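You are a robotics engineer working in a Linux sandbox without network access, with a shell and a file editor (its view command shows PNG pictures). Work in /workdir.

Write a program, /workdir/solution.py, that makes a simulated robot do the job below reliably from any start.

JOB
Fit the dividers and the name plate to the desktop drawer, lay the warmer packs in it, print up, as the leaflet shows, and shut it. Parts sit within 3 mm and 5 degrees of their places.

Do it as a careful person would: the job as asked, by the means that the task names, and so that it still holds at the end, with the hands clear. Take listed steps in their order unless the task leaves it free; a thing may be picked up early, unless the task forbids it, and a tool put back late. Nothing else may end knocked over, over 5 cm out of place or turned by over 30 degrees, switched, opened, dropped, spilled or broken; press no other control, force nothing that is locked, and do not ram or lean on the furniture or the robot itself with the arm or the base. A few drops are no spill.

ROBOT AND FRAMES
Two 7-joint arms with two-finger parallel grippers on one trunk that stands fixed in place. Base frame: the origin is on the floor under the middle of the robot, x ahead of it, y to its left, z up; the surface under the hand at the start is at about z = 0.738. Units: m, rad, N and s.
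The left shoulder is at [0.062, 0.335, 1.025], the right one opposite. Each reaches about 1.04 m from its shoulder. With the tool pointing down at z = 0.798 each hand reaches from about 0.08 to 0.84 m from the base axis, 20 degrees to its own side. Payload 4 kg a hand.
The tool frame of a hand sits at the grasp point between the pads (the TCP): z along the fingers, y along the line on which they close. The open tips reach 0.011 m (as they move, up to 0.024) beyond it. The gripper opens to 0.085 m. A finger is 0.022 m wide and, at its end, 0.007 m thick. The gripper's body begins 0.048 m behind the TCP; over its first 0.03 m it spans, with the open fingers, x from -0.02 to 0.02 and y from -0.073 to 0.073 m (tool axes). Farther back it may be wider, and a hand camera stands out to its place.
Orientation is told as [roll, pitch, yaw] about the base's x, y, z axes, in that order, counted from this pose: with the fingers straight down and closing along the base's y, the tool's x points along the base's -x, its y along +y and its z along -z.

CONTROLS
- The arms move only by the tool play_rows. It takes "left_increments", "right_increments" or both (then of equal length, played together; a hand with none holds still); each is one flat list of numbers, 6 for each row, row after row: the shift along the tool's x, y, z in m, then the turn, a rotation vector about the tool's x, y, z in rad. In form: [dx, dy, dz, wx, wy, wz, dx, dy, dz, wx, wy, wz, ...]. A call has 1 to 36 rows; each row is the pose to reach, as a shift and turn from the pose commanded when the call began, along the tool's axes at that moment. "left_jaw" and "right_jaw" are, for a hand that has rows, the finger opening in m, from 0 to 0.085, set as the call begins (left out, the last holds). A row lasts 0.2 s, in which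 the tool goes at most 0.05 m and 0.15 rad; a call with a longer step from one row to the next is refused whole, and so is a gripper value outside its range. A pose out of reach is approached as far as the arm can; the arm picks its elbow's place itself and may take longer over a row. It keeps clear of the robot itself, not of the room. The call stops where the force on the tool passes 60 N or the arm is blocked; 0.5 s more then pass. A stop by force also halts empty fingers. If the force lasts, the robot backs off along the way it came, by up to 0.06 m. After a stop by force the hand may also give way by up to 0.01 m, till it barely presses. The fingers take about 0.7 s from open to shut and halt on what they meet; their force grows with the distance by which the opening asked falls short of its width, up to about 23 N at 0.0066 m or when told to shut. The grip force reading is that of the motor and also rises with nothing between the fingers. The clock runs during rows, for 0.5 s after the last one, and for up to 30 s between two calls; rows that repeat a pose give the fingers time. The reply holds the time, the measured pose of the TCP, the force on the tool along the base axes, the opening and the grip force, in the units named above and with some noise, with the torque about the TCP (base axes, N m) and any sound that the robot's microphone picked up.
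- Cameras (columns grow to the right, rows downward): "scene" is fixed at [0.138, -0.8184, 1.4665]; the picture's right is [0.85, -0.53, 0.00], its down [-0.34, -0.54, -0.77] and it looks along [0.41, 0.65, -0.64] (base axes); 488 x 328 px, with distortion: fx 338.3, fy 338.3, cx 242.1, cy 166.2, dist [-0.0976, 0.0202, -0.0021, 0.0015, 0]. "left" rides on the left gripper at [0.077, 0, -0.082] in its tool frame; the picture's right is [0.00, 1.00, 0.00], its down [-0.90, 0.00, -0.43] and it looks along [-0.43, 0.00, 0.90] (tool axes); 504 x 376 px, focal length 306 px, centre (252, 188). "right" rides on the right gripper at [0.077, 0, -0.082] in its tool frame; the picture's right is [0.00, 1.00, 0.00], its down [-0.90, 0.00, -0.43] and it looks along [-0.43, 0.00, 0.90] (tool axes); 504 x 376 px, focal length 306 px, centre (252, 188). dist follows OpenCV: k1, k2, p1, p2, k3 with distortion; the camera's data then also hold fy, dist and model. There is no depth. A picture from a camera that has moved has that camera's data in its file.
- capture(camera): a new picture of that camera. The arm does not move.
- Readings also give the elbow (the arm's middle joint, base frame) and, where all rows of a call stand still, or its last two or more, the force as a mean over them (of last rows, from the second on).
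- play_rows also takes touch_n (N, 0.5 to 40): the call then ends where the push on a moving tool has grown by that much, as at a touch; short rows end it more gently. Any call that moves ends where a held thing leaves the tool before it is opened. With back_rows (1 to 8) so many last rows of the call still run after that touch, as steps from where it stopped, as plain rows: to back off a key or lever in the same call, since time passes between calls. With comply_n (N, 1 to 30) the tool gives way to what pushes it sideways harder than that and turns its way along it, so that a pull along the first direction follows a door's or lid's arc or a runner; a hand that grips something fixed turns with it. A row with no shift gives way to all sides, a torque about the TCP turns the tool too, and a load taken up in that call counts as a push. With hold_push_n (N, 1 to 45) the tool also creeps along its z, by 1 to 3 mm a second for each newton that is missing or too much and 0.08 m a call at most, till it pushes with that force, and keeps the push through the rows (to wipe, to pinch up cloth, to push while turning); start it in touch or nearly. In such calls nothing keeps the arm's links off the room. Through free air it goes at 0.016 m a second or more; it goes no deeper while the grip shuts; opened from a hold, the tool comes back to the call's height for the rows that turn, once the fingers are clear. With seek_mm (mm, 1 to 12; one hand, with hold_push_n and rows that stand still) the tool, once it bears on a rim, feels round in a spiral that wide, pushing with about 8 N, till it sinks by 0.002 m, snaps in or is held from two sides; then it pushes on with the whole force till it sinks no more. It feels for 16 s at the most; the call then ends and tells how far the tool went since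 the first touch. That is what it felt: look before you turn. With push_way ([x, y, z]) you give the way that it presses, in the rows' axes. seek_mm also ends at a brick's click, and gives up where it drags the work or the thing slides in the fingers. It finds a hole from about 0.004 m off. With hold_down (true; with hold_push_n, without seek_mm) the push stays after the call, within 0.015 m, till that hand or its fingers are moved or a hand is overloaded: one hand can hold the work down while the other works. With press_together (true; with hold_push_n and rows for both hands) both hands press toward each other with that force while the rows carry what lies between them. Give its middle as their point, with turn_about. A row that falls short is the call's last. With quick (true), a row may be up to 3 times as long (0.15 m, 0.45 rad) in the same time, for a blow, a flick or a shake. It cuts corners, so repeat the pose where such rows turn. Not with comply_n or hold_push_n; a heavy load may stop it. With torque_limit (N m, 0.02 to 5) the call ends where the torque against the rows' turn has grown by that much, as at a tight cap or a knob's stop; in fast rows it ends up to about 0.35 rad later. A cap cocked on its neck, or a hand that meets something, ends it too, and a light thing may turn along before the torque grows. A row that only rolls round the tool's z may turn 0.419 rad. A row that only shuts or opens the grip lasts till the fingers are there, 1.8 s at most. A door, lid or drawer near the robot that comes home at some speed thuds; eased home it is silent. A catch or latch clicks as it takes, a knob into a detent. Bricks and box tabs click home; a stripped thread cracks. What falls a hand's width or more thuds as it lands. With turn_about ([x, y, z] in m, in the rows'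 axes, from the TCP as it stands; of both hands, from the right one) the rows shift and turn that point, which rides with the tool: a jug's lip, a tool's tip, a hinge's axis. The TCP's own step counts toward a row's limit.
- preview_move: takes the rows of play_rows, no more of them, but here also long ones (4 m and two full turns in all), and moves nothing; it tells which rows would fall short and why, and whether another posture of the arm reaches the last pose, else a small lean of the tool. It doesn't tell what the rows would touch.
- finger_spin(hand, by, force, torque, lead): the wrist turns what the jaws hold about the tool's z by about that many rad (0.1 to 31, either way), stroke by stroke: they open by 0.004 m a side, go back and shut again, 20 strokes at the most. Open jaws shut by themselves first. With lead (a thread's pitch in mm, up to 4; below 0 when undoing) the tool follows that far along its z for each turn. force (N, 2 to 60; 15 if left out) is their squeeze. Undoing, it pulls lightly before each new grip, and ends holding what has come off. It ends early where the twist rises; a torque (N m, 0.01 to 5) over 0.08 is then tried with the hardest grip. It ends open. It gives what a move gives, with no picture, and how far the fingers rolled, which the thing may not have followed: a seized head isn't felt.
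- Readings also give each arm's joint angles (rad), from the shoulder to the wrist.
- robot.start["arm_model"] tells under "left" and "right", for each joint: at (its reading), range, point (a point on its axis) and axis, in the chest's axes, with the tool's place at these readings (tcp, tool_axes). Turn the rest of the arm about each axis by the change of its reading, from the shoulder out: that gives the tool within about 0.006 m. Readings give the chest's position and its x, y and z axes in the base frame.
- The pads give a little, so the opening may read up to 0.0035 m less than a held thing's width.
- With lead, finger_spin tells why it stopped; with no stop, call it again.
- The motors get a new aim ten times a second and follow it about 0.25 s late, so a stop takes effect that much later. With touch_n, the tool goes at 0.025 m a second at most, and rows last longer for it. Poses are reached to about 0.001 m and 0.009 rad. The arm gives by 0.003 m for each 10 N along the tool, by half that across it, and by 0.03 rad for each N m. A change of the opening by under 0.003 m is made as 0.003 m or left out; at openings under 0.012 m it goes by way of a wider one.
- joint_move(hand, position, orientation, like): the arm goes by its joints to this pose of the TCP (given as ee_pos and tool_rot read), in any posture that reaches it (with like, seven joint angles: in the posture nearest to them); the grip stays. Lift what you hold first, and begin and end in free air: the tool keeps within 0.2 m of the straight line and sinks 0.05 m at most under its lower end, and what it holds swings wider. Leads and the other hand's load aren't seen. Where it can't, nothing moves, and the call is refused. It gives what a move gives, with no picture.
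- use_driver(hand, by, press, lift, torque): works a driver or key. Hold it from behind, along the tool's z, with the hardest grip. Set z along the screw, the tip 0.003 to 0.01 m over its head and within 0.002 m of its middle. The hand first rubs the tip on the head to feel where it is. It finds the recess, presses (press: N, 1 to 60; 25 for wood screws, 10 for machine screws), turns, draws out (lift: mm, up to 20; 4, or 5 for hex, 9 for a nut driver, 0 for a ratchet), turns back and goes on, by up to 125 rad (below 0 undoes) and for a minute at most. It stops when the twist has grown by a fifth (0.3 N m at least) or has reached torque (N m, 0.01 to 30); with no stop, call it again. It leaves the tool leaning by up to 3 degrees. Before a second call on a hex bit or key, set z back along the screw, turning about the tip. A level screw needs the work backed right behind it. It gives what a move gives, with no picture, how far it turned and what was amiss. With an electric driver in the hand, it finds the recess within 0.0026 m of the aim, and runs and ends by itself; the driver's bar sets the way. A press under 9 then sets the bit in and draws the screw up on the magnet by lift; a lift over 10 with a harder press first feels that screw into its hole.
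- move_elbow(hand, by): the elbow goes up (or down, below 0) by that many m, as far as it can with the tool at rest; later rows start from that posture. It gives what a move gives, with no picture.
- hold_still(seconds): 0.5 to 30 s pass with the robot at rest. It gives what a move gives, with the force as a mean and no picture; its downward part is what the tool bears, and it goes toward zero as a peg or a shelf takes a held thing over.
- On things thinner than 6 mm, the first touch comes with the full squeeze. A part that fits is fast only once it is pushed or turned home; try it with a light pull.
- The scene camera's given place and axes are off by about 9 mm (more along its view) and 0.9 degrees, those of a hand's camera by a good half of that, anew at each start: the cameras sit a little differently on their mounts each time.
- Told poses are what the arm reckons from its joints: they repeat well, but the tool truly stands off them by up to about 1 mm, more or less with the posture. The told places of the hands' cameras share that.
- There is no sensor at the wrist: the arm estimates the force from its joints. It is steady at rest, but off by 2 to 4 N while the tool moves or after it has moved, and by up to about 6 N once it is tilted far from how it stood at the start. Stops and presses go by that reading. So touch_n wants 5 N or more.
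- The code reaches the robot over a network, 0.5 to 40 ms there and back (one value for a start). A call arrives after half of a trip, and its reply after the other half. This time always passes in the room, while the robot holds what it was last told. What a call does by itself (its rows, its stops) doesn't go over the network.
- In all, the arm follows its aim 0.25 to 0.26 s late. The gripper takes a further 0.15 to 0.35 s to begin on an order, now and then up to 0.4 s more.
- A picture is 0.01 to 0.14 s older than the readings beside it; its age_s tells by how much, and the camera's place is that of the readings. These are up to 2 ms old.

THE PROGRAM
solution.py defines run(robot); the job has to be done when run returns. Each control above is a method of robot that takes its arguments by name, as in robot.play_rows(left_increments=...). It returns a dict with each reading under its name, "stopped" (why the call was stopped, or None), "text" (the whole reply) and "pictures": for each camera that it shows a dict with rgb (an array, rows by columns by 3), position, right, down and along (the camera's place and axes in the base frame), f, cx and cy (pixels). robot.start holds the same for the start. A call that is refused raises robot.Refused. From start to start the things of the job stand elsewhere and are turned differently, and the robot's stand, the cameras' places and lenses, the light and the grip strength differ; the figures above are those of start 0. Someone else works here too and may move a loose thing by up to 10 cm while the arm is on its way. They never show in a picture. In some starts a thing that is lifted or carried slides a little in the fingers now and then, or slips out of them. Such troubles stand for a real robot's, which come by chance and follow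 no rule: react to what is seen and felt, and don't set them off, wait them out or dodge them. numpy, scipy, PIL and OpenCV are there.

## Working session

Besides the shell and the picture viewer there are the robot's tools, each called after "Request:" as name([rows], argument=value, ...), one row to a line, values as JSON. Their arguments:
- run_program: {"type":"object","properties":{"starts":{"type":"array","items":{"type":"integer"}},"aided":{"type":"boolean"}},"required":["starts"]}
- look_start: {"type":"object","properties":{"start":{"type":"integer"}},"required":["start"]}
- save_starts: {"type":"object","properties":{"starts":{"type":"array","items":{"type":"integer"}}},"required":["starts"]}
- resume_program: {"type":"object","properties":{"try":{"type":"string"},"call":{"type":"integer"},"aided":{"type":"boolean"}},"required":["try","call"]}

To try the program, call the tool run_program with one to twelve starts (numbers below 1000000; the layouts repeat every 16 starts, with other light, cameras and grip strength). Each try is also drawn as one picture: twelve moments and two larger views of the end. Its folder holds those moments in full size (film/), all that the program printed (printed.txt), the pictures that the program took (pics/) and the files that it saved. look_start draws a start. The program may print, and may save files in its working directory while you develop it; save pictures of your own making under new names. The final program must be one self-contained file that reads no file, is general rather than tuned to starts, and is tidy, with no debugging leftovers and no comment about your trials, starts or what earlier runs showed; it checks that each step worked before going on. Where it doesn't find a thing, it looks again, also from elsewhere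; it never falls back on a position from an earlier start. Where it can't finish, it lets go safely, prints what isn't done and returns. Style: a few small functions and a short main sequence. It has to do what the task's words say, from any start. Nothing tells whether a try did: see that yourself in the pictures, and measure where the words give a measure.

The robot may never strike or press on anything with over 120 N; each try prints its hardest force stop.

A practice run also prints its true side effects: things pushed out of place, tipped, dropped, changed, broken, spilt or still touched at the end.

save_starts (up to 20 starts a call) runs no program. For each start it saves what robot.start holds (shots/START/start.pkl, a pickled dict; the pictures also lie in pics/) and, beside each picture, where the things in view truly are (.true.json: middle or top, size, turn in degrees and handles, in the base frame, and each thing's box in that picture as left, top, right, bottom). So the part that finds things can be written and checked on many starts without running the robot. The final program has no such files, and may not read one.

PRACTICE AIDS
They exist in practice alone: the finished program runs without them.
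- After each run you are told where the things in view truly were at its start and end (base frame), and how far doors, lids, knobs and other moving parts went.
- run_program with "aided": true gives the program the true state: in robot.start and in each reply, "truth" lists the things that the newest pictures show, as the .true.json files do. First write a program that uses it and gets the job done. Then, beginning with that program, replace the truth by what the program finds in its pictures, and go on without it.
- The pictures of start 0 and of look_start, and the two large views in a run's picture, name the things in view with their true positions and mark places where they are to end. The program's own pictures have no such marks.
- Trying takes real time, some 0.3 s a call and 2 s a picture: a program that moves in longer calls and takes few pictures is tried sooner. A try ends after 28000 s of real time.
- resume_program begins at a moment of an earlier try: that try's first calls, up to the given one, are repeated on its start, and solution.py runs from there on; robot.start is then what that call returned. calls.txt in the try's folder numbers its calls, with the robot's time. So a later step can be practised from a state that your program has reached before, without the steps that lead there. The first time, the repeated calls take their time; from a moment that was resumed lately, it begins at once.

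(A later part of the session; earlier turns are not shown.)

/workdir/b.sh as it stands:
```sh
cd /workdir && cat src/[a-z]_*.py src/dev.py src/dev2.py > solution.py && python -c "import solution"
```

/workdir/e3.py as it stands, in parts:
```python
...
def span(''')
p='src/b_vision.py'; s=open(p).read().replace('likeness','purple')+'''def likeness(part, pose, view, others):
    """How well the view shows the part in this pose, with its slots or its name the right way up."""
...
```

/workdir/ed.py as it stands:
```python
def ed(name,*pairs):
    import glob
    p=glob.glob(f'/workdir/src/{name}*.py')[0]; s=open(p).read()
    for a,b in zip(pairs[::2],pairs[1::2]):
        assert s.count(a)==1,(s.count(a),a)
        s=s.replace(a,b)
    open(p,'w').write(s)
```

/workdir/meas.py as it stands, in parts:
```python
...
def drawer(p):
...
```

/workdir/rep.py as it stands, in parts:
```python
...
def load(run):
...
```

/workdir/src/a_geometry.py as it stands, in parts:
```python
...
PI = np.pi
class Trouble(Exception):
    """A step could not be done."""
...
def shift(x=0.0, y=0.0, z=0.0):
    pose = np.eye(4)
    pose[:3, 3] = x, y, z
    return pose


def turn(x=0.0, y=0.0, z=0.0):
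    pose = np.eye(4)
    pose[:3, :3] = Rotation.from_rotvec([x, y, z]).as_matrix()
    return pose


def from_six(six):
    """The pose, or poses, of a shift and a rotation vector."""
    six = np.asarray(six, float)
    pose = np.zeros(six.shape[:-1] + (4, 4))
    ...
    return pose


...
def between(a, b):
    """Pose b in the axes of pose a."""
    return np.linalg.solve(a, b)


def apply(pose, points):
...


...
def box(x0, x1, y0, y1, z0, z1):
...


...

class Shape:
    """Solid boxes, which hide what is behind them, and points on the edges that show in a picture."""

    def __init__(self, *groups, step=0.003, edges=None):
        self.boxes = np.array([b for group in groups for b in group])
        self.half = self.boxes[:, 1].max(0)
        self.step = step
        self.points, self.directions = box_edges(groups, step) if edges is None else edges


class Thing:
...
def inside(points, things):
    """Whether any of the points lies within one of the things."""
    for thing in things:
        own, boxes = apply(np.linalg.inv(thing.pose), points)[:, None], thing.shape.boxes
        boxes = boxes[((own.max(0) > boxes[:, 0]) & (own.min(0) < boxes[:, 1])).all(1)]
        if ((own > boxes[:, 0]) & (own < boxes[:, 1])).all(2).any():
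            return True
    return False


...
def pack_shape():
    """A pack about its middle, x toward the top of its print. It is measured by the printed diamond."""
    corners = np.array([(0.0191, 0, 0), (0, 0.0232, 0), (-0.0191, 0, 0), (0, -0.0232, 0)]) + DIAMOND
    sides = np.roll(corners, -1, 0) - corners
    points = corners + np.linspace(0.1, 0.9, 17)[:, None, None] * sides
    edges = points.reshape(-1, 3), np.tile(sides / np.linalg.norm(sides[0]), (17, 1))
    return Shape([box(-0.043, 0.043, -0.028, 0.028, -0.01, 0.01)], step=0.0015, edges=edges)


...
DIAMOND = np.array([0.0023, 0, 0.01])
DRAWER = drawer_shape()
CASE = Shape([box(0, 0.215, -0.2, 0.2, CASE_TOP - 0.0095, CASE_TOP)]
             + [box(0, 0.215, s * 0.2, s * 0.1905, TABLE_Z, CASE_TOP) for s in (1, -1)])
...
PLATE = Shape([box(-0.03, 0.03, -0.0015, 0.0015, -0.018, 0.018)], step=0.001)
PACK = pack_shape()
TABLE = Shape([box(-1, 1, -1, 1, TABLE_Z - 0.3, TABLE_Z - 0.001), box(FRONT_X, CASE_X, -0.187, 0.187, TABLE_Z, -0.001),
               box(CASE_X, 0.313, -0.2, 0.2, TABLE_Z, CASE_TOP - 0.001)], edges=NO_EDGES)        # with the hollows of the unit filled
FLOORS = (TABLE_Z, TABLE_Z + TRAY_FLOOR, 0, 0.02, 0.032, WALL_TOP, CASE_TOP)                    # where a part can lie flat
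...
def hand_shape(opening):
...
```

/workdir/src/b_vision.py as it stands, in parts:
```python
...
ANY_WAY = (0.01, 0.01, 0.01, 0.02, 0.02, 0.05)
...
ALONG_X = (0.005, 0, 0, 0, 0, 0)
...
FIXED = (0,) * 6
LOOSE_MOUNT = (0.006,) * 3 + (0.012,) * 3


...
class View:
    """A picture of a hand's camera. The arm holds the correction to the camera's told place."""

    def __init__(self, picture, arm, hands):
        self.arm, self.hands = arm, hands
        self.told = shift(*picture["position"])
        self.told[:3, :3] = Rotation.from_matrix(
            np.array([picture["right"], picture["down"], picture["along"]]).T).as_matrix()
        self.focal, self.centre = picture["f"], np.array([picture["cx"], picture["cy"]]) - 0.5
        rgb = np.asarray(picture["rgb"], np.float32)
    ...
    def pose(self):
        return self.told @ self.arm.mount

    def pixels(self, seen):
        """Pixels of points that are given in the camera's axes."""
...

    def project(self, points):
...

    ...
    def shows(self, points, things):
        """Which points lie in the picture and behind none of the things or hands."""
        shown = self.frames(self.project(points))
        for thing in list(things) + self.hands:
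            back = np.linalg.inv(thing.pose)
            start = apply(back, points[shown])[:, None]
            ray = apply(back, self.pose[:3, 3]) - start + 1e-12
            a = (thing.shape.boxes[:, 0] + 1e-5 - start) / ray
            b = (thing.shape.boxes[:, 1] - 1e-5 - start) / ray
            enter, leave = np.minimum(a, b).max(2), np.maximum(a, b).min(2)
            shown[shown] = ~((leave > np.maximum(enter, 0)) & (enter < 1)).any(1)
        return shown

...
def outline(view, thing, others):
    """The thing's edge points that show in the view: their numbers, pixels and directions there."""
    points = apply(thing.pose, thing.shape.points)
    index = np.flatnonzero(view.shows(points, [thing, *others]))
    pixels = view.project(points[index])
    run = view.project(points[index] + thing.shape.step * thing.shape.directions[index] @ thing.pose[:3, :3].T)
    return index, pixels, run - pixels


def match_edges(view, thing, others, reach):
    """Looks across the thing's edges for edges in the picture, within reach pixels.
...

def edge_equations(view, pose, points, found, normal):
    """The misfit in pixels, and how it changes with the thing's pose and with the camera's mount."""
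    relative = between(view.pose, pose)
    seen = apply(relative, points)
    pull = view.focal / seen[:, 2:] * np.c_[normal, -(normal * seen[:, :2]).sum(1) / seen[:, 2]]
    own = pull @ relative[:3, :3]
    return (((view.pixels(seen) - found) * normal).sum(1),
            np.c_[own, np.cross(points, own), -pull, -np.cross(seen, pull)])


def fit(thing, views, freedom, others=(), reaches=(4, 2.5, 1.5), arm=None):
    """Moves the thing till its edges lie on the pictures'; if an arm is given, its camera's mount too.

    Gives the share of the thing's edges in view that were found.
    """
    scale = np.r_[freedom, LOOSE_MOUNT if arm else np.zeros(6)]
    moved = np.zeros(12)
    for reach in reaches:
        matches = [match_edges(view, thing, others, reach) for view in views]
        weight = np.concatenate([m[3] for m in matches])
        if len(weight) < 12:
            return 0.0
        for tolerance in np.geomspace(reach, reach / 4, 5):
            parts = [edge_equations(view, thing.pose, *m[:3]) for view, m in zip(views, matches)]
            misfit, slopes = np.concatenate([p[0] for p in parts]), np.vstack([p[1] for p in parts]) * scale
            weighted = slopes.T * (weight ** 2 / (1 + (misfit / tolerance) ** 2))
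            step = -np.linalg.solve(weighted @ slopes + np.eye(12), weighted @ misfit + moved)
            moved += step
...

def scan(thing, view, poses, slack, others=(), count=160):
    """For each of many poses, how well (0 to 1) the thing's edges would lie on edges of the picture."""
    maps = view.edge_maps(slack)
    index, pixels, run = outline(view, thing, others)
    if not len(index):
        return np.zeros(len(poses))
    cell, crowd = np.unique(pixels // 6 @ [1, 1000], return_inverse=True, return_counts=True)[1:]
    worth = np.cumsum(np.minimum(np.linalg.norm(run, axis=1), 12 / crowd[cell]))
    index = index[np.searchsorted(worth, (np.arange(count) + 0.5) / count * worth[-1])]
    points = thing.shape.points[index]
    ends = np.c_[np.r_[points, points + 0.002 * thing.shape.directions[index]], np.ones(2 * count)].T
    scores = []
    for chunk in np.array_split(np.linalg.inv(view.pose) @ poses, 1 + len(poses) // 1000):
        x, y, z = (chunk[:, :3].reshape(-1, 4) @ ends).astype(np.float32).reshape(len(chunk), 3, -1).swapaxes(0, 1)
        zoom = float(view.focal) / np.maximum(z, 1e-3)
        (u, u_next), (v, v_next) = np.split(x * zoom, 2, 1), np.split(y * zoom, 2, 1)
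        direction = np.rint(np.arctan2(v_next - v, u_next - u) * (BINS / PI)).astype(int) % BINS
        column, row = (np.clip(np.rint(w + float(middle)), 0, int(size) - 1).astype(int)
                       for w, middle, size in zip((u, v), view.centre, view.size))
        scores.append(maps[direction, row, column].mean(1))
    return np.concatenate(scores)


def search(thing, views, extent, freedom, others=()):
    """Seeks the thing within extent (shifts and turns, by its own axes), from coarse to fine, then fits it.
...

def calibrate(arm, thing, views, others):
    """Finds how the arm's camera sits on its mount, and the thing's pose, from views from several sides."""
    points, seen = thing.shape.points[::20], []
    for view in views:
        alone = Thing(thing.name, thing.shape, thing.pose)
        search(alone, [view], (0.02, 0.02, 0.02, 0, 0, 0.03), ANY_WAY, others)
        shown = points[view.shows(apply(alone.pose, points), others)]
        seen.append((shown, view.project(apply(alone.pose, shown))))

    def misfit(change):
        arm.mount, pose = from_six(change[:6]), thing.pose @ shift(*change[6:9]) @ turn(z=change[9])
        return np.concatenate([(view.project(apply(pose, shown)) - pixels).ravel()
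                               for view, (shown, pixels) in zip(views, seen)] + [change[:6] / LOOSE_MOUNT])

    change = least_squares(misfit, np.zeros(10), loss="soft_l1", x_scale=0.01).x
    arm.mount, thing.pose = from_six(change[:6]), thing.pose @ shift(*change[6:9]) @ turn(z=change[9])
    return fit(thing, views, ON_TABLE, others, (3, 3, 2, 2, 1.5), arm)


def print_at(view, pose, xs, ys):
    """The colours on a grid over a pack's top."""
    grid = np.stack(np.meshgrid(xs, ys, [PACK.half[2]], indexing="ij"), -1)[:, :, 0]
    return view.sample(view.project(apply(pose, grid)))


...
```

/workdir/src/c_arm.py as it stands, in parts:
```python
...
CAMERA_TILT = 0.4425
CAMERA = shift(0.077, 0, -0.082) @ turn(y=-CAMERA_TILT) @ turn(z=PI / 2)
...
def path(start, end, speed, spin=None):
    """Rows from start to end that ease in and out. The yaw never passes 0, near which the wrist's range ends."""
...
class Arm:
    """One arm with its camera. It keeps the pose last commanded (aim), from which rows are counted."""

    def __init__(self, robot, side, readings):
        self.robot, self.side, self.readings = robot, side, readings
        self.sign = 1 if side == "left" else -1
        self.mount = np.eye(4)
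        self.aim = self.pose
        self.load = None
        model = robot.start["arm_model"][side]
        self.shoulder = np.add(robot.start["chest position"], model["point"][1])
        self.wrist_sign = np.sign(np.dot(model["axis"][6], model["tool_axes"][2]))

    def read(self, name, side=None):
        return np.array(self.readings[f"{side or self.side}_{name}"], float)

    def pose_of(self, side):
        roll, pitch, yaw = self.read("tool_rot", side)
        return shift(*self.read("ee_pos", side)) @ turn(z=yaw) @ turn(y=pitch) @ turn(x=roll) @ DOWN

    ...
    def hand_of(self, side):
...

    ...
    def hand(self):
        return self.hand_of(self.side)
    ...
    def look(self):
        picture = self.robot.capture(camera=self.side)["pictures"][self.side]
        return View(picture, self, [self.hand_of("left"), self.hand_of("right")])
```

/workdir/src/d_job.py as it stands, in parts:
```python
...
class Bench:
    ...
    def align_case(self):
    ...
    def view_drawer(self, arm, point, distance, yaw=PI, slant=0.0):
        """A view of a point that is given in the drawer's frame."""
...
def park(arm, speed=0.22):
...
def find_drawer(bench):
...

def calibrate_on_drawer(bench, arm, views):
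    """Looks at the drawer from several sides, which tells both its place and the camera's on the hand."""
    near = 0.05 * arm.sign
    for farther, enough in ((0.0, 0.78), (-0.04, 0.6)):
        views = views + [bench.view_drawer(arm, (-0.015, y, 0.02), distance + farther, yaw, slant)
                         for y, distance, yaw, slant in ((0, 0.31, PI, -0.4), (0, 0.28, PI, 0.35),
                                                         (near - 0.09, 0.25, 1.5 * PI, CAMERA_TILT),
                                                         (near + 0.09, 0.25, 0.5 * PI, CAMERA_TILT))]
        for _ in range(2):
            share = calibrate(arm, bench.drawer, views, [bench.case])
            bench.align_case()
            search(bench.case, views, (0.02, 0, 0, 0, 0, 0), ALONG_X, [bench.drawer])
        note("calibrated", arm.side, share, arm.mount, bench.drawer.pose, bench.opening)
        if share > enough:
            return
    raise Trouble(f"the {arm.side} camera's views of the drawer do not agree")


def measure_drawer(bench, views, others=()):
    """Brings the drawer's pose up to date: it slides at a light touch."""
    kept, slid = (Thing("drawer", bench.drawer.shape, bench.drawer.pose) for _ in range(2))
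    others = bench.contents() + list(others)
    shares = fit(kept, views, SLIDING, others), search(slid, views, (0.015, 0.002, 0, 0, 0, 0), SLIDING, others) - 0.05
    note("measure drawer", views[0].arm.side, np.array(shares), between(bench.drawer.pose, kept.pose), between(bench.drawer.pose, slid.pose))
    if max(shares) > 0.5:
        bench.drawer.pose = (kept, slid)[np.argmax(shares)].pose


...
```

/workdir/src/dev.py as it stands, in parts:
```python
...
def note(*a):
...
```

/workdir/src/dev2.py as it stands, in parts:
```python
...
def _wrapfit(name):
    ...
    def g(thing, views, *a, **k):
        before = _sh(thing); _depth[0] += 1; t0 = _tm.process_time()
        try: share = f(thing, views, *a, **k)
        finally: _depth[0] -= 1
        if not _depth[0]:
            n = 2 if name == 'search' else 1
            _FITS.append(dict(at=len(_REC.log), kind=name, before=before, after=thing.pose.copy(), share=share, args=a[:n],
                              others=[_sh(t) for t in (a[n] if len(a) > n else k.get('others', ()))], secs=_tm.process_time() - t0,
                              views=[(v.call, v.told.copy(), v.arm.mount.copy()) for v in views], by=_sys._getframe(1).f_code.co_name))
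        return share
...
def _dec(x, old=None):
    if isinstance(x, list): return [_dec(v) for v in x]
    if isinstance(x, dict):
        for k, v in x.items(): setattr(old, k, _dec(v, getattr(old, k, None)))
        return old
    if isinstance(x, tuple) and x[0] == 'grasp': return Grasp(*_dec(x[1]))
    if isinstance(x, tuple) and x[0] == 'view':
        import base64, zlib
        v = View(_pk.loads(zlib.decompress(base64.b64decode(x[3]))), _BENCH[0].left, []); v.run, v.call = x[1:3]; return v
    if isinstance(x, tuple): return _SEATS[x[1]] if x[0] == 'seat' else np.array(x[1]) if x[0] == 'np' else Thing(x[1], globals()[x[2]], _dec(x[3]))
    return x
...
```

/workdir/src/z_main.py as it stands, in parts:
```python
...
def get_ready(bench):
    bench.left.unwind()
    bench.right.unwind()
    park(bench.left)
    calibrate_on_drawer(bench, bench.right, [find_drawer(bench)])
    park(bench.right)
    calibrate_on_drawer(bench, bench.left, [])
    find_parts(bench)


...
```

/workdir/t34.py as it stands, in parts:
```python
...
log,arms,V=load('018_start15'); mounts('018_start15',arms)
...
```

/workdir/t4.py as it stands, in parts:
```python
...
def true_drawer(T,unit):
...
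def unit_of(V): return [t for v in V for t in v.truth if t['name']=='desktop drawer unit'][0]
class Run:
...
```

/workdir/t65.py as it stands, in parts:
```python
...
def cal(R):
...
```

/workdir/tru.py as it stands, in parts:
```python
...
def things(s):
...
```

View /workdir/my/d1.png

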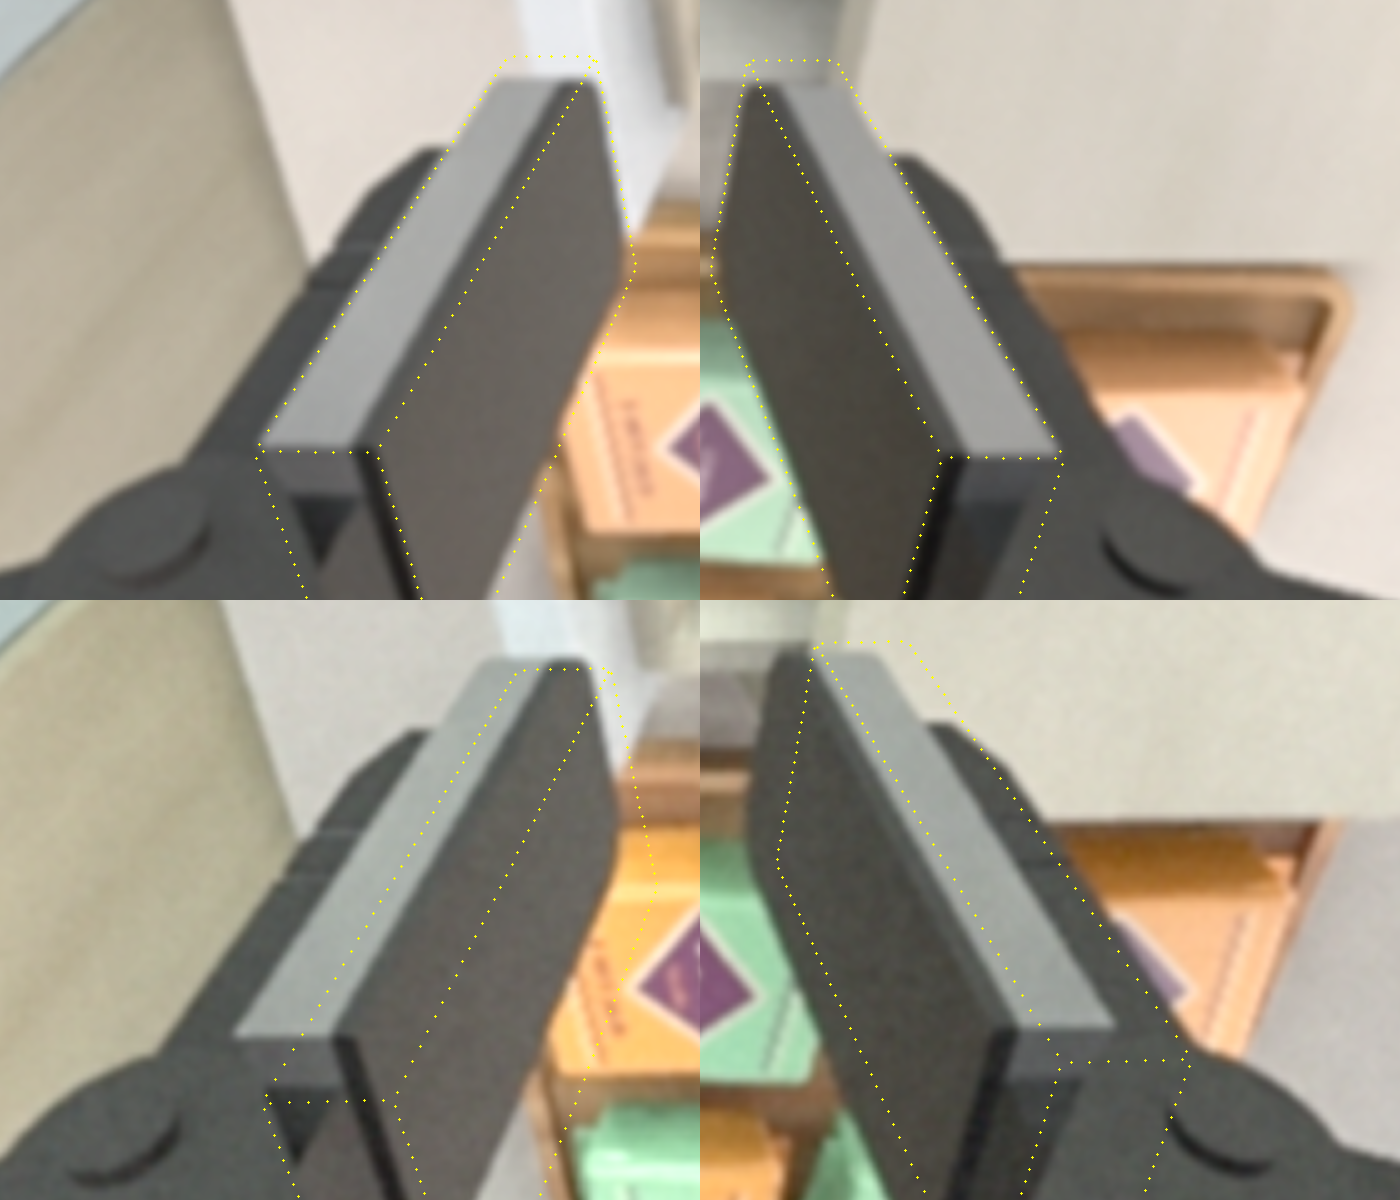

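```bash
cd /workdir && grep "calib\|LAID\|studied" runs/034_start45/notes.txt | cut -c1-120; awk '$1>=180 && $1<=242' runs/034_start45/notes.txt | cut -c1-130; python - <<'E'
import pickle
L=pickle.load(open('runs/034_start45/log.pkl','rb')); print([k for k in L[7][2]]); print(L[7][2]['text'][:400])
E
```

```text
14 calibrated right 0.8367 [4.5 -2.6 -0.6 -3.9 -7.7 -8.0] [556.0 9.0 767.8 0.0 0.0 -5.8] 0.1899
24 calibrated left 0.8451 [3.0 -2.4 8.5 -0.4 3.0 6.2] [555.1 10.2 766.3 0.0 0.0 -19.3] 0.1901
208 LAID foot warmer pack 1 [-2.0 1.7 -0.0 0.0 0.0 15.2]
218 studied 1 [48.8 136.1 9.4 -13.2 -5.6 8.1]
240 LAID foot warmer pack 1 [-1.6 1.8 -0.0 0.0 0.0 11.3]
250 studied 1 [48.8 136.2 9.5 -22.2 -0.4 1.3]
272 LAID foot warmer pack 1 [-1.7 2.1 -0.0 0.0 0.0 10.3]
282 studied 1 [49.3 136.6 9.2 -12.8 -8.6 6.6]
304 LAID foot warmer pack 1 [-2.4 1.7 -0.0 0.0 0.0 13.8]
314 studied 1 [48.3 136.3 9.6 -5.5 -10.3 2.3]
336 LAID foot warmer pack 1 [-1.4 1.7 -0.0 0.0 0.0 1.8]
363 LAID foot warmer pack 1 [0.6 1.3 -0.0 -0.0 -0.0 -3133.2]
387 LAID foot warmer pack 1 [0.4 0.9 -0.0 0.0 0.0 5.9]
411 LAID foot warmer pack 1 [1.8 1.4 -0.0 0.0 0.0 4.1]
436 LAID hand warmer pack 1 [-1.5 0.1 -0.0 0.0 0.0 1.0]
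461 LAID hand warmer pack 1 [-0.1 0.2 -0.0 0.0 0.0 1.3]
485 LAID hand warmer pack 1 [0.2 0.4 -0.0 -0.0 -0.0 -3134.0]
509 LAID hand warmer pack 1 [1.0 -0.3 -0.0 0.0 0.0 -5.1]
180 measure drawer left (0.89 0.84) [0.0 -0.1 0.1 0.0 0.0 -0.0] [0.0 -0.1 0.1 0.0 0.0 -0.0]
180 SEATED short divider 0.9886 [0.1 -0.1 0.1 2.6 0.0 -0.1]
184 measure drawer right (0.926 0.876) [0.8 -1.7 1.3 0.0 0.0 13.4] [0.8 -1.7 1.3 0.0 0.0 13.4]
184 opening 0.2
186 packs foot warmer pack 4 8
189 pack share 1
189 located foot warmer pack [0.6 -2.2 5.5 0.1 0.4 1.9] (0.01 -0.1 0) 0.07
191 pack share 1
191 located foot warmer pack [0.0 0.0 -0.1 0.0 0.0 1.0] (0.01 -0.1 0) 0.07
194 grip 0.056 (43.3) (1.2 0.4 -0.8) [0.2 -0.7 -0.2 1.9 -6.0 1.3]
199 pack in hand 1 [0.4 -1.4 -0.3 11.8 4.0 1.6]
201 pack down [0.2 0.1 -1.0 2.3 -3.0 -2.9] (0 1.9 0.7)
202 open 0.058 (0.8 0.2 -0.3)
208 measure drawer right (0.933 0.884) [-0.2 0.0 0.1 0.0 0.0 -0.4] [-0.2 0.0 0.1 0.0 0.0 -0.4]
208 opening 0.2
208 LAID foot warmer pack 1 [-2.0 1.7 -0.0 0.0 0.0 15.2]
208 RETRY lay_pack a foot warmer pack does not lie in its place
210 measure drawer right (0.925 0.874) [0.0 -0.1 -0.0 0.0 0.0 0.1] [0.0 -0.1 -0.0 0.0 0.0 0.1]
210 opening 0.2
212 packs foot warmer pack 1 1
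218 studied 1 [48.8 136.1 9.4 -13.2 -5.6 8.1]
221 pack share 1
221 located foot warmer pack [-0.2 -0.7 1.8 13.2 5.5 6.7] (-0.01 -0.11 -0) 0.059
223 pack share 1
223 located foot warmer pack [-0.2 -0.2 -0.5 0.0 0.0 -3.4] (0 -0.1 0) 0.059
226 grip 0.056 (43.8) (-0.8 -0.5 0.8) [0.4 -0.1 -0.4 5.9 -2.0 0.6]
231 pack in hand 1 [-0.9 -1.3 -1.2 4.9 26.0 1.0]
233 pack down [-0.1 0.1 -1.0 6.4 1.1 4.4] (1.1 0.8 2.5)
234 open 0.058 (1.3 0 0.5)
240 measure drawer right (0.926 0.876) [-0.2 0.2 0.0 0.0 0.0 -0.0] [-0.2 0.2 0.0 0.0 0.0 -0.0]
240 opening 0.2
240 LAID foot warmer pack 1 [-1.6 1.8 -0.0 0.0 0.0 11.3]
240 RETRY lay_pack a foot warmer pack does not lie in its place
242 measure drawer right (0.928 0.878) [0.4 -0.1 -0.2 0.0 0.0 -0.2] [0.4 -0.1 -0.2 0.0 0.0 -0.2]
242 opening 0.2
['stopped', 'text', 'taken', 'truth', 'pictures']
taken
```

```bash
cd /workdir && cat > t67.py <<'E'
# collects the calibration views of all aided runs into one light file
from t65 import *
def one(r):
    try:
        R=Run(r); c=cal(R)
        if len(c)<2 or not R.V[c['right']['views'][0][0]].truth: return None
        U=unit_of(R.V.values()); V=[R.V[x[0]] for x in c['right']['views']]; D=next(d for d in (true_drawer(v.truth,U) for v in V) if d is not None)
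        st=R.log[0][2]; out={}
        for side,f in c.items():
            a=Arm(types.SimpleNamespace(start=st),side,dict(st)); nom=between(a.pose,View(st['pictures'][side],a,[]).told)
            out[side]=dict(pics=[R.log[x[0]][2]['pictures'][side] for x in f['views']],hands=[R.V[x[0]].tool for x in f['views']],mount=f['views'][0][2],pose=f['after'],case=f['others'][0][2],nom=nom,
               opening=[R.log[x[0]-1][2][side+'_opening'] for x in f['views']],first=[g for g in R.fits if g['by']=='calibrate' and R.V[g['views'][0][0]].arm.side==side][0])
        return int(r.split('start')[1]),(r,D,out)
    except Exception as e: return None
if __name__=='__main__':
    rs={}
    for r in sorted(os.listdir('runs')):
        if os.path.exists(f'runs/{r}/fits.pkl') and 'drawer 0' in open(f'runs/{r}/notes.txt').readline(): rs[r.split('start')[1]]=r
    A=dict(x for x in Pool(2).map(one,list(rs.values()),1) if x); print(len(A),sorted(A)); pickle.dump(A,open('my/cal.pkl','wb'))
    for side in('right','left'):
        E=np.array([six(between(D,o[side]['pose'])) for r,D,o in A.values()]); print(side,E.mean(0),E.std(0),abs(E).max(0))
        E=np.array([six(between(h[side]@o[side]['nom'],View(p,None,[]).told)) for r,D,o in A.values() for p,h in zip(o[side]['pics'],o[side]['hands'])]); print('  creep',E.mean(0),E.std(0),abs(E).max(0))
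        E=np.array([six(between(CAMERA,o[side]['nom'])) for r,D,o in A.values()]); print('  nom',E.mean(0),E.std(0),abs(E).max(0))
        E=np.concatenate([o[side]['opening'] for r,D,o in A.values()]); print(E.min(),E.max(),E.mean())
E
time OMP_NUM_THREADS=1 python t67.py; du -sh runs
```

```text
39 [0, 1, 2, 3, 4, 5, 6, 7, 8, 9, 11, 12, 13, 14, 16, 17, 18, 19, 20, 21, 22, 23, 24, 25, 26, 27, 32, 33, 34, 35, 36, 37, 38, 39, 40, 42, 44, 45, 46]
right [ 0.21  0.6   0.08  0.    0.   -0.4 ] [0.49 0.65 0.75 0.   0.   4.26] [ 1.46  1.87  2.72  0.    0.   16.35]
  creep [ 0.01 -0.03 -0.   -0.22 -0.26  0.01] [0.23 0.22 0.22 1.6  1.9  0.92] [0.64 0.57 0.81 4.48 5.19 3.17]
  nom [-0.4  -0.04  0.2  -2.09 -0.   -0.04] [0.15 0.18 0.14 1.   1.25 0.85] [0.72 0.75 0.49 4.67 2.65 1.8 ]
0.085 0.0853 0.0851826086956522
left [0.24 0.45 0.03 0.   0.   0.6 ] [0.57 0.6  0.9  0.   0.   5.75] [ 1.62  1.78  2.95  0.    0.   23.26]
  creep [-0.03 -0.03  0.   -0.21 -0.19 -0.24] [0.23 0.24 0.24 1.7  1.75 1.04] [0.56 0.7  0.82 4.7  5.6  2.67]
  nom [-0.85 -0.27  0.17 -2.21  0.16  0.26] [0.15 0.16 0.54 0.98 1.11 1.12] [1.15 0.62 3.27 4.11 2.53 2.4 ]
0.085 0.0853 0.08517749999999999
5.2G	runs
real	0m10.175s
user	0m14.058s
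sys	0m4.016s
```

```bash
cd /workdir && cat > t68.py <<'E'
from t65 import *
A=pickle.load(open('my/cal.pkl','rb'))
def get(n,side):
    r,D,o=A[n]; o=o[side]; arm=types.SimpleNamespace(mount=np.eye(4),side=side)
    vs=[View(p,arm,[Thing('hand',hand_shape(.085),h[s]) for s in('left','right')]) for p,h in zip(o['pics'],o['hands'])]
    for v,h in zip(vs,o['hands']): v.tool=h[side]; v.call=n
    return D,o,arm,vs[:5 if side=='right' else 4]
def lines(segs,step):
    P,Q,I=[],[],[]
    for i,(a,b) in enumerate(segs):
        a,b=np.array(a),np.array(b); L=np.linalg.norm(b-a); n=round(L/step)+1; P+=list(np.linspace(a,b,n)); Q+=[(b-a)/L]*n; I+=[i]*n
    return np.array(P),np.array(Q),np.array(I)
def pads(G=np.zeros(5)):
    S=np.array([[(11,43.7+G[0],-24),(11,43.7+G[0],6)],[(11,49.6+G[1],-24),(11,49.6+G[1],-4)],[(11,44.5,-26.5+G[2]),(11,48.5,-26.5+G[2])],
        [(-11,42.6+G[3],-24),(-11,42.6+G[3],6)],[(-7,42.6,11+G[4]),(7,42.6,11+G[4])]])/1000
    P,Q,I=lines(np.r_[S,S*[1,-1,1]],.0005); sh=Shape([box(-.0105,.0105,s*.043,s*.049,-.026,.0105) for s in(1,-1)],step=.0005,edges=(P,Q)); sh.I=I%5; return sh
def one(k):
    D,o,arm,vs=get(*k); sh=pads(); out=[]
    for v in vs:
        v.hands=[]; t=Thing('p',sh,v.tool); s=search(t,[v],(.015,.015,.015,0,0,.02),(.01,.01,.01,.02,.02,.02)); m=match_edges(v,t,(),2)
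        I=[sh.I[np.argmin(abs(sh.points-p).sum(1))] for p in m[0]]
        out.append(dict(s=s,rel=between(v.told,t.pose),tool=between(v.told,v.tool),m=m,I=np.array(I),f=v.focal,c=v.centre))
    return k,o['mount'],out
if __name__=='__main__':
    B=Pool(2).map(one,[(n,s) for n in A for s in('right','left')]); pickle.dump(B,open('my/pads.pkl','wb'))
    print(np.sort([x['s'] for k,m,o in B for x in o])[:20])
    E=np.array([[six(between(np.linalg.inv(m)@x['tool'],x['rel'])) for x in o[:4]] for k,m,o in B]); print(E.mean((0,1)),E.mean(1).std(0),'within',E.std(1).mean(0))
E
time OMP_NUM_THREADS=1 python t68.py
```

```text
[0.72 0.72 0.72 0.72 0.72 0.73 0.73 0.73 0.73 0.73 0.73 0.73 0.74 0.74 0.74 0.74 0.74 0.74 0.74 0.75]
[ 0.95  0.12 -0.34  1.38  3.71  0.91] [0.28 0.67 0.77 3.26 4.09 4.38] within [0.13 0.15 0.14 1.44 1.22 1.47]
real	0m57.443s
user	1m49.530s
sys	0m1.766s
```

```bash
cd /workdir && cat > t69.py <<'E'
from t68 import *
B={k:(m,o) for k,m,o in pickle.load(open('my/pads.pkl','rb'))}
AX=np.array([[0,1,0],[0,1,0],[0,0,1],[0,1,0],[0,0,1]])
def one(k):
    D,o,arm,vs=get(*k); arm.mount=o['mount']; t=Thing('d',DRAWER,o['pose']); M=[[a[::3] for a in match_edges(v,t,[Thing('c',CASE,o['case'])],1.5)] for v in vs]; F=B[k][1]; n=len(vs)
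    def res(u):
        m=o['mount']@from_six(u[:6]/1000); P=o['pose']@shift(*u[6:9]/1000)@turn(z=u[9]/1000); G=u[10:15]/1000; out=[]
        for i,(v,mm,f) in enumerate(zip(vs,M,F)):
            out.append(((v.pixels(apply(between(v.told@from_six(u[15+6*i:21+6*i]/1000)@m,P),mm[0]))-mm[1])*mm[2]).sum(1)*mm[3])
            p,fd,nn,w=f['m']; p=p+G[f['I'],None]*AX[f['I']]*np.c_[p[:,0]*0,np.sign(p[:,1]),p[:,0]*0+1]
            out.append(((v.pixels(apply(between(m,f['tool']),p))-fd)*nn).sum(1)*w)
        e=np.concatenate(out); e=np.sign(e)*np.sqrt(np.log1p((e/.5)**2)); d=six(between(D,P))
        return np.r_[e,4*u[15:]/np.tile([.7]*3+[2]*3,n),4*d[2]/.3,4*d[5]/1.5,.1*u[10:15]]
    r=least_squares(res,np.zeros(15+6*n),diff_step=1e-4,max_nfev=25); return r.x[:15]
if __name__=='__main__':
    X=np.array(Pool(2).map(one,list(B))); pickle.dump(dict(zip(B,X)),open('my/best.pkl','wb'))
    for x in (X[::2],X[1::2]): print(x.mean(0),'\n',x.std(0))
E
time OMP_NUM_THREADS=1 python t69.py
```

```text
[ 0.    0.02 -0.    0.12  0.19 -0.23  0.02 -0.01 -0.05  0.32  0.74  0.07  0.42  0.36 -0.22] 
 [0.69 0.45 0.68 1.21 1.44 4.07 0.21 0.15 0.72 4.14 0.14 0.18 0.67 0.12 0.56]
[-0.2   0.04  0.    0.2   0.28  0.85 -0.01  0.09 -0.01 -0.68  0.72  0.09  0.17  0.33 -0.4 ] 
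 [0.6  0.31 0.85 0.88 1.21 4.82 0.28 0.18 0.87 5.36 0.17 0.3  0.54 0.11 0.54]
real	0m19.143s
user	0m36.035s
sys	0m0.835s
```

```bash
cd /workdir && cat > t70.py <<'E'
from t68 import *
PADS=pads([.73,.08,.3,.35,-.3]); best=pickle.load(open('my/best.pkl','rb'))
import copy
def one(k):
    D,o,arm,vs=get(*k); d=Thing('d',DRAWER,o['first']['before'][2]); others=[Thing('c',CASE,o['case'])]; S=[]; out={}
    for v in vs:
        u=copy.copy(v); u.hands=[]
        for w,t in ((v,d),(u,Thing('p',PADS,v.tool))):
            a=Thing(t.name,t.shape,t.pose); search(a,[w],(.02,.02,.02,0,0,.03),ANY_WAY,others); S.append((w,t,match_edges(w,a,others,1.5)))
    start=d.pose
    def solve(S,W,x0,fs=1):
        def mis(c):
            arm.mount,d.pose=from_six(c[:6]),start@shift(*c[6:9])@turn(z=c[9])
            return np.concatenate([((v.project(apply(t.pose,p))-f)*n).sum(1)*w*(W if t.shape is PADS else 1) for v,t,(p,f,n,w) in S])
        x=least_squares(mis,x0,loss='soft_l1',x_scale=.01,f_scale=fs).x; e=mis(x)
        return x,np.r_[six(between(o['mount']@from_six(best[k][:6]/1000),arm.mount)),six(between(D,d.pose))[[0,1,2,5]],np.mean((abs(e)<1.5)&(e!=0))]
    for W in (0.001,.5,1,2):
        x,out['v1',W]=solve(S,W,np.zeros(10))
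        for r in (2.5,1.5): x,out['v2',W]=solve([(v,t,match_edges(v,t,others,r)) for v,t,_ in S],W,x)
    return out
if __name__=='__main__':
    K=[(n,s) for n in A for s in('right','left')]; X=Pool(2).map(one,K)
    for key in sorted(X[0]):
        E=np.array([x[key] for x in X]); print(key,'mean',E.mean(0)[[2,5,8,9,10]],'sd',E.std(0)[:10],'\n      max',abs(E).max(0)[:10],'LR',(E[::2]-E[1::2]).std(0)[6:10],abs(E[::2]-E[1::2]).max(0)[6:10],'%.2f'%E[:,10].min())
E
time OMP_NUM_THREADS=1 python t70.py
```

```text
('v1', 0.001) mean [ 0.09 -1.03  0.03  0.93  0.92] sd [0.68 0.74 0.89 1.97 1.92 4.66 0.6  0.74 0.87 5.35] 
      max [ 2.16  2.96  2.71  6.34  7.41 15.44  1.67  2.16  3.06 17.14] LR [0.66 0.83 1.29 6.42] [ 2.22  1.84  5.73 18.94] 0.79
('v1', 0.5) mean [-0.01 -0.38  0.1   0.31  0.92] sd [0.31 0.4  0.5  1.39 1.84 2.14 0.54 0.7  0.62 3.13] 
      max [0.85 1.2  1.5  3.42 4.95 6.03 1.49 1.86 2.31 9.99] LR [0.56 0.78 0.74 3.12] [1.44 2.06 3.04 9.95] 0.80
('v1', 1) mean [-0.02 -0.34  0.11  0.28  0.92] sd [0.3  0.42 0.49 1.43 1.77 1.9  0.53 0.69 0.59 2.98] 
      max [0.8  1.25 1.37 3.43 4.56 5.34 1.46 1.85 2.22 9.43] LR [0.55 0.77 0.66 2.95] [1.34 2.08 2.34 9.57] 0.80
('v1', 2) mean [-0.03 -0.28  0.11  0.23  0.87] sd [0.26 0.43 0.5  1.42 1.62 1.55 0.52 0.68 0.58 2.76] 
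      max [0.69 1.26 1.36 3.36 3.77 4.28 1.45 1.86 2.19 8.59] LR [0.54 0.75 0.64 2.72] [1.31 2.09 2.09 9.01] 0.76
('v2', 0.001) mean [-0.   -0.28  0.08  0.13  0.88] sd [0.63 0.46 0.78 1.14 1.39 4.16 0.54 0.65 0.84 4.76] 
      max [ 2.29  1.54  3.01  3.92  4.98 18.17  1.63  1.82  3.17 21.35] LR [0.66 0.7  1.25 5.98] [ 2.09  1.94  5.71 19.31] 0.66
('v2', 0.5) mean [-0.02 -0.12  0.1  -0.02  0.94] sd [0.26 0.38 0.5  1.06 1.38 1.98 0.5  0.63 0.6  2.89] 
      max [ 0.88  1.15  1.56  2.89  4.83  6.28  1.48  1.85  2.2  10.61] LR [0.57 0.71 0.75 2.88] [ 1.38  2.04  3.32 10.01] 0.90
('v2', 1) mean [-0.02 -0.11  0.11 -0.03  0.94] sd [0.24 0.42 0.49 1.17 1.33 1.72 0.49 0.63 0.56 2.74] 
      max [ 0.81  1.22  1.38  3.25  4.44  5.52  1.46  1.87  2.09 10.08] LR [0.56 0.71 0.64 2.71] [1.27 2.05 2.35 9.68] 0.90
('v2', 2) mean [-0.03 -0.08  0.11 -0.04  0.9 ] sd [0.21 0.43 0.5  1.19 1.23 1.36 0.49 0.62 0.56 2.54] 
      max [0.68 1.24 1.37 3.36 3.81 4.34 1.45 1.89 2.06 9.19] LR [0.56 0.7  0.62 2.52] [1.23 2.05 2.1  9.18] 0.82
real	3m7.612s
user	5m57.591s
sys	0m4.158s
```

```bash
cd /workdir && python - <<'E'
from ed import ed
import re
ed('a_','''class Shape:''','''def line_edges(lines, count):
    """Points and directions along lines that are given by their corners."""
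    starts, sides = np.vstack([line[:-1] for line in lines]), np.vstack([np.diff(line, axis=0) for line in lines])
    points = starts + np.linspace(0.1, 0.9, count)[:, None, None] * sides
    return points.reshape(-1, 3), np.tile(sides / np.linalg.norm(sides, axis=1, keepdims=True), (count, 1))


class Shape:''','''    corners = np.array([(0.0191, 0, 0), (0, 0.0232, 0), (-0.0191, 0, 0), (0, -0.0232, 0)]) + DIAMOND
    sides = np.roll(corners, -1, 0) - corners
    points = corners + np.linspace(0.1, 0.9, 17)[:, None, None] * sides
    edges = points.reshape(-1, 3), np.tile(sides / np.linalg.norm(sides[0]), (17, 1))
    return Shape([box(-0.043, 0.043, -0.028, 0.028, -0.01, 0.01)], step=0.0015, edges=edges)
''','''    corners = np.array([(1, 0, 0), (0, 1, 0), (-1, 0, 0), (0, -1, 0), (1, 0, 0)]) * (0.0191, 0.0232, 0) + DIAMOND
    return Shape([box(-0.043, 0.043, -0.028, 0.028, -0.01, 0.01)], step=0.0015, edges=line_edges([corners], 17))


def pads_shape():
    """The edges of the wide open fingers that the hand's own camera sees well, in the tool's frame."""
    flank = [(0.011, 0.0497, -0.002), (0.011, 0.0497, -0.0262), (0.011, 0.0444, -0.0262), (0.011, 0.0444, 0.01)]
    rubber = [(0.008, 0.043, 0.0115), (-0.011, 0.043, 0.0115), (-0.011, 0.043, -0.0262)]
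    return Shape([box(-0.011, 0.011, s * 0.043, s * 0.0497, -0.0262, 0.0115) for s in (1, -1)], step=0.0005,
                 edges=line_edges([np.multiply(line, (1, s, 1)) for line in (flank, rubber) for s in (1, -1)], 36))
''','''PACK = pack_shape()
''','''PACK = pack_shape()
PADS = pads_shape()
''')
s=open('src/b_vision.py').read()
a=s.index('def edge_equations'); b=s.index('def scan(')
s=s[:a]+'''def edge_equations(view, pose, points, found, normal):
    """The misfit in pixels, and how it changes with the thing's pose."""
    relative = between(view.pose, pose)
    seen = apply(relative, points)
    pull = view.focal / seen[:, 2:] * np.c_[normal, -(normal * seen[:, :2]).sum(1) / seen[:, 2]] @ relative[:3, :3]
    return ((view.pixels(seen) - found) * normal).sum(1), np.c_[pull, np.cross(points, pull)]


def fit(thing, views, freedom, others=(), reaches=(4, 2.5, 1.5)):
    """Moves the thing till its edges lie on the pictures'. Gives the share of its edges in view that were found."""
    moved = np.zeros(6)
    for reach in reaches:
        matches = [match_edges(view, thing, others, reach) for view in views]
        weight = np.concatenate([m[3] for m in matches])
        if len(weight) < 12:
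            return 0.0
        for tolerance in np.geomspace(reach, reach / 4, 5):
            parts = [edge_equations(view, thing.pose, *m[:3]) for view, m in zip(views, matches)]
            misfit, slopes = np.concatenate([p[0] for p in parts]), np.vstack([p[1] for p in parts]) * freedom
            weighted = slopes.T * (weight ** 2 / (1 + (misfit / tolerance) ** 2))
            step = -np.linalg.solve(weighted @ slopes + np.eye(6), weighted @ misfit + moved)
            moved += step
            thing.pose = thing.pose @ from_six(step * freedom)
    return float(np.mean((weight > 0) & (abs(misfit) < 1)))


'''+s[b:]
a=s.index('def calibrate('); b=s.index('def print_at')
s=s[:a]+'''def calibrate(arm, drawer, views, others):
    """Finds the drawer's pose and how the camera sits on its mount, from views of the drawer past the open fingers.

    Gives the share of the edges that agree with the result.
    """
    start, sightings = drawer.pose, []
    for view in views:
        for thing, trust in ((drawer, 1), (Thing("pads", PADS, view.hands[arm.side].pose), 2)):
            alone = Thing(thing.name, thing.shape, thing.pose)
            search(alone, [view], (0.02, 0.02, 0.02, 0, 0, 0.03), ANY_WAY, others)
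            sightings.append((view, thing, trust, *match_edges(view, alone, others, 1.5)))

    def misfit(change):
        arm.mount, drawer.pose = from_six(change[:6]), start @ shift(*change[6:9]) @ turn(z=change[9])
        return np.concatenate([((view.project(apply(thing.pose, points)) - found) * normal).sum(1) * weight * trust
                               for view, thing, trust, points, found, normal, weight in sightings])

    left_over = misfit(least_squares(misfit, np.zeros(10), loss="soft_l1", x_scale=0.01).x)
    return np.mean((left_over != 0) & (abs(left_over) < 2))


'''+s[b:]
open('src/b_vision.py','w').write(s)
ed('b_','''LOOSE_MOUNT = (0.006,) * 3 + (0.012,) * 3
''','','return self.told @ self.arm.mount','return self.arm.base @ self.told @ self.arm.mount',
'''behind none of the things or hands."""''','''behind none of the things."""''','for thing in list(things) + self.hands:','for thing in things:',
'view.shows(points, [thing, *others]))','view.shows(points, [] if thing.shape is PADS else [thing, *others, *view.hands.values()]))',
"The arm holds the correction to","The arm holds the corrections to")
ed('c_','''        self.mount = np.eye(4)
''','''        self.base, self.mount = np.eye(4), np.eye(4)
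''','return shift(*self.read("ee_pos", side))','return self.base @ shift(*self.read("ee_pos", side))',
'[self.hand_of("left"), self.hand_of("right")]','{side: self.hand_of(side) for side in ("left", "right")}',
'''    """One arm with its camera. It keeps the pose last commanded (aim), from which rows are counted."""
''','''    """One arm with its camera.

    It keeps the pose last commanded (aim), from which rows are counted, and small corrections to what it is told:
    of the whole arm, so that both arms agree (base), and of the camera on the hand (mount).
    """
''')
s=open('src/d_job.py').read()
a=s.index('def calibrate_on_drawer'); b=s.index('def measure_drawer')
s=s[:a]+'''def calibrate_on_drawer(bench, arm, views):
    """Looks at the drawer from several sides, which tells both its place and the camera's on the hand."""
    near = 0.05 * arm.sign
    views = views + [bench.view_drawer(arm, (-0.015, y, 0.02), distance, yaw, slant) for y, distance, yaw, slant in (
        (0, 0.31, PI, -0.4), (0, 0.28, PI, 0.35), (near - 0.09, 0.25, 1.5 * PI, CAMERA_TILT), (near + 0.09, 0.25, 0.5 * PI, CAMERA_TILT))]
    for _ in range(2):
        share = calibrate(arm, bench.drawer, views, [bench.case])
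        bench.align_case()
        search(bench.case, views, (0.02, 0, 0, 0, 0, 0), ALONG_X, [bench.drawer])
    note("calibrated", arm.side, share, arm.mount, bench.drawer.pose, bench.opening)
    if share < 0.6:
        raise Trouble(f"the {arm.side} camera's views of the drawer do not agree")
    return bench.drawer.pose


'''+s[b:]
open('src/d_job.py','w').write(s)
ed('z_','''    calibrate_on_drawer(bench, bench.right, [find_drawer(bench)])
    park(bench.right)
    calibrate_on_drawer(bench, bench.left, [])
''','''    by_right = calibrate_on_drawer(bench, bench.right, [find_drawer(bench)])
    park(bench.right)
    correction = calibrate_on_drawer(bench, bench.left, []) @ np.linalg.inv(by_right)
    bench.right.base, bench.right.aim = correction @ bench.right.base, correction @ bench.right.aim
''')
ed('dev2','v.told.copy(), v.arm.mount.copy())','v.arm.base @ v.told, v.arm.mount.copy())','_BENCH[0].left, [])','_BENCH[0].left, {})')
E
cat > t71.py <<'E'
from t68 import *
best=pickle.load(open('my/best.pkl','rb'))
def one(k):
    D,o,arm,vs=get(*k); arm.base=np.eye(4); d=Thing('d',DRAWER,o['first']['before'][2]); others=[Thing('c',CASE,o['case'])]; out=[]
    for v in vs: v.hands=dict(zip(('left','right'),v.hands))
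    for _ in range(2):
        s=calibrate(arm,d,vs,others); out.append(np.r_[six(between(o['mount']@from_six(best[k][:6]/1000),arm.mount)),six(between(D,d.pose))[[0,1,2,5]],s])
    return out
if __name__=='__main__':
    K=[(n,s) for n in A for s in('right','left')]; X=Pool(2).map(one,K)
    for key in (0,1):
        E=np.array([x[key] for x in X]); print(key,'mean',E.mean(0),'\n  sd',E.std(0)[:10],'\n  max',abs(E).max(0)[:10],'LR',(E[::2]-E[1::2]).std(0)[6:10],abs(E[::2]-E[1::2]).max(0)[6:10],'%.2f'%E[:,10].min())
E
sh b.sh; time OMP_NUM_THREADS=1 python t71.py
```

```text
0 mean [-0.05 -0.03 -0.05 -0.14  0.35 -0.2   0.22  0.45  0.13  0.18  0.91] 
  sd [0.25 0.43 0.51 1.39 1.62 1.35 0.52 0.69 0.58 2.63] 
  max [0.64 1.23 1.38 3.36 3.54 3.9  1.45 1.89 2.21 8.3 ] LR [0.54 0.76 0.64 2.65] [1.28 2.13 2.04 8.95] 0.78
1 mean [-0.03 -0.03 -0.05 -0.15  0.21 -0.07  0.22  0.43  0.2   0.04  0.91] 
  sd [0.3  0.42 0.51 1.36 1.93 1.48 0.49 0.84 0.75 2.88] 
  max [1.16 1.21 1.39 4.81 8.04 4.33 1.47 2.41 4.39 8.36] LR [0.6  0.93 0.87 3.13] [1.18 3.11 3.53 8.33] 0.70
real	3m11.233s
user	6m4.910s
sys	0m3.769s
```

```bash
cd /workdir && python - <<'E'
from ed import ed
s=open('src/b_vision.py').read()
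a=s.index('    start, sightings = drawer.pose, []'); b=s.index('def print_at')
s=s[:a]+'''    sightings = [(view, drawer, 1) for view in views] + [(view, Thing("pads", PADS, view.hands[arm.side].pose), 2) for view in views]
    start, change, matches = drawer.pose, np.zeros(10), []
    for view, thing, _ in sightings:
        alone = Thing(thing.name, thing.shape, thing.pose)
        search(alone, [view], (0.02, 0.02, 0.02, 0, 0, 0.03), ANY_WAY, others)
        matches.append(match_edges(view, alone, others, 1.5))

    def misfit(change):
        arm.mount, drawer.pose = from_six(change[:6]), start @ shift(*change[6:9]) @ turn(z=change[9])
        return np.concatenate([((view.project(apply(thing.pose, points)) - found) * normal).sum(1) * weight * trust
                               for (view, thing, trust), (points, found, normal, weight) in zip(sightings, matches)])

    for reach in (3, 2, 1.5):
        change = least_squares(misfit, change, loss="soft_l1", x_scale=0.01).x
        left_over = misfit(change)
        matches = [match_edges(view, thing, others, reach) for view, thing, _ in sightings]
    return np.mean((left_over != 0) & (abs(left_over) < 2))


'''+s[b:]
open('src/b_vision.py','w').write(s)
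E
cat >> t71.py <<'E'
        print([(K[i],E[i,8:].round(2)) for i in np.argsort(E[:,10])[:3]])
E
sh b.sh; time OMP_NUM_THREADS=1 python t71.py
```

```text
0 mean [-0.   -0.04 -0.05 -0.22  0.03 -0.01  0.2   0.53  0.12 -0.08  0.94] 
  sd [0.2  0.43 0.51 1.2  1.23 1.19 0.49 0.63 0.56 2.42] 
  max [0.65 1.21 1.39 3.62 3.59 4.02 1.43 1.92 1.96 8.52] LR [0.56 0.71 0.61 2.49] [1.2  2.11 2.13 8.88] 0.87
[((0, 'left'), array([-0.33, -3.03,  0.87])), ((17, 'left'), array([ 0.28, -7.04,  0.9 ])), ((8, 'right'), array([ 0.49, -2.35,  0.9 ]))]
1 mean [-0.03 -0.04 -0.05 -0.19  0.2  -0.1   0.2   0.48  0.14  0.03  0.94] 
  sd [0.26 0.43 0.51 1.2  1.67 1.33 0.49 0.76 0.55 2.58] 
  max [1.14 1.21 1.39 3.68 7.87 4.03 1.43 2.42 1.96 8.53] LR [0.56 0.87 0.62 2.69] [1.2  2.52 2.14 8.93] 0.85
[((13, 'right'), array([0.52, 5.45, 0.85])), ((0, 'left'), array([-0.32, -2.88,  0.87])), ((5, 'right'), array([-0.08,  5.91,  0.89]))]
real	3m37.306s
user	6m52.131s
sys	0m5.334s
```

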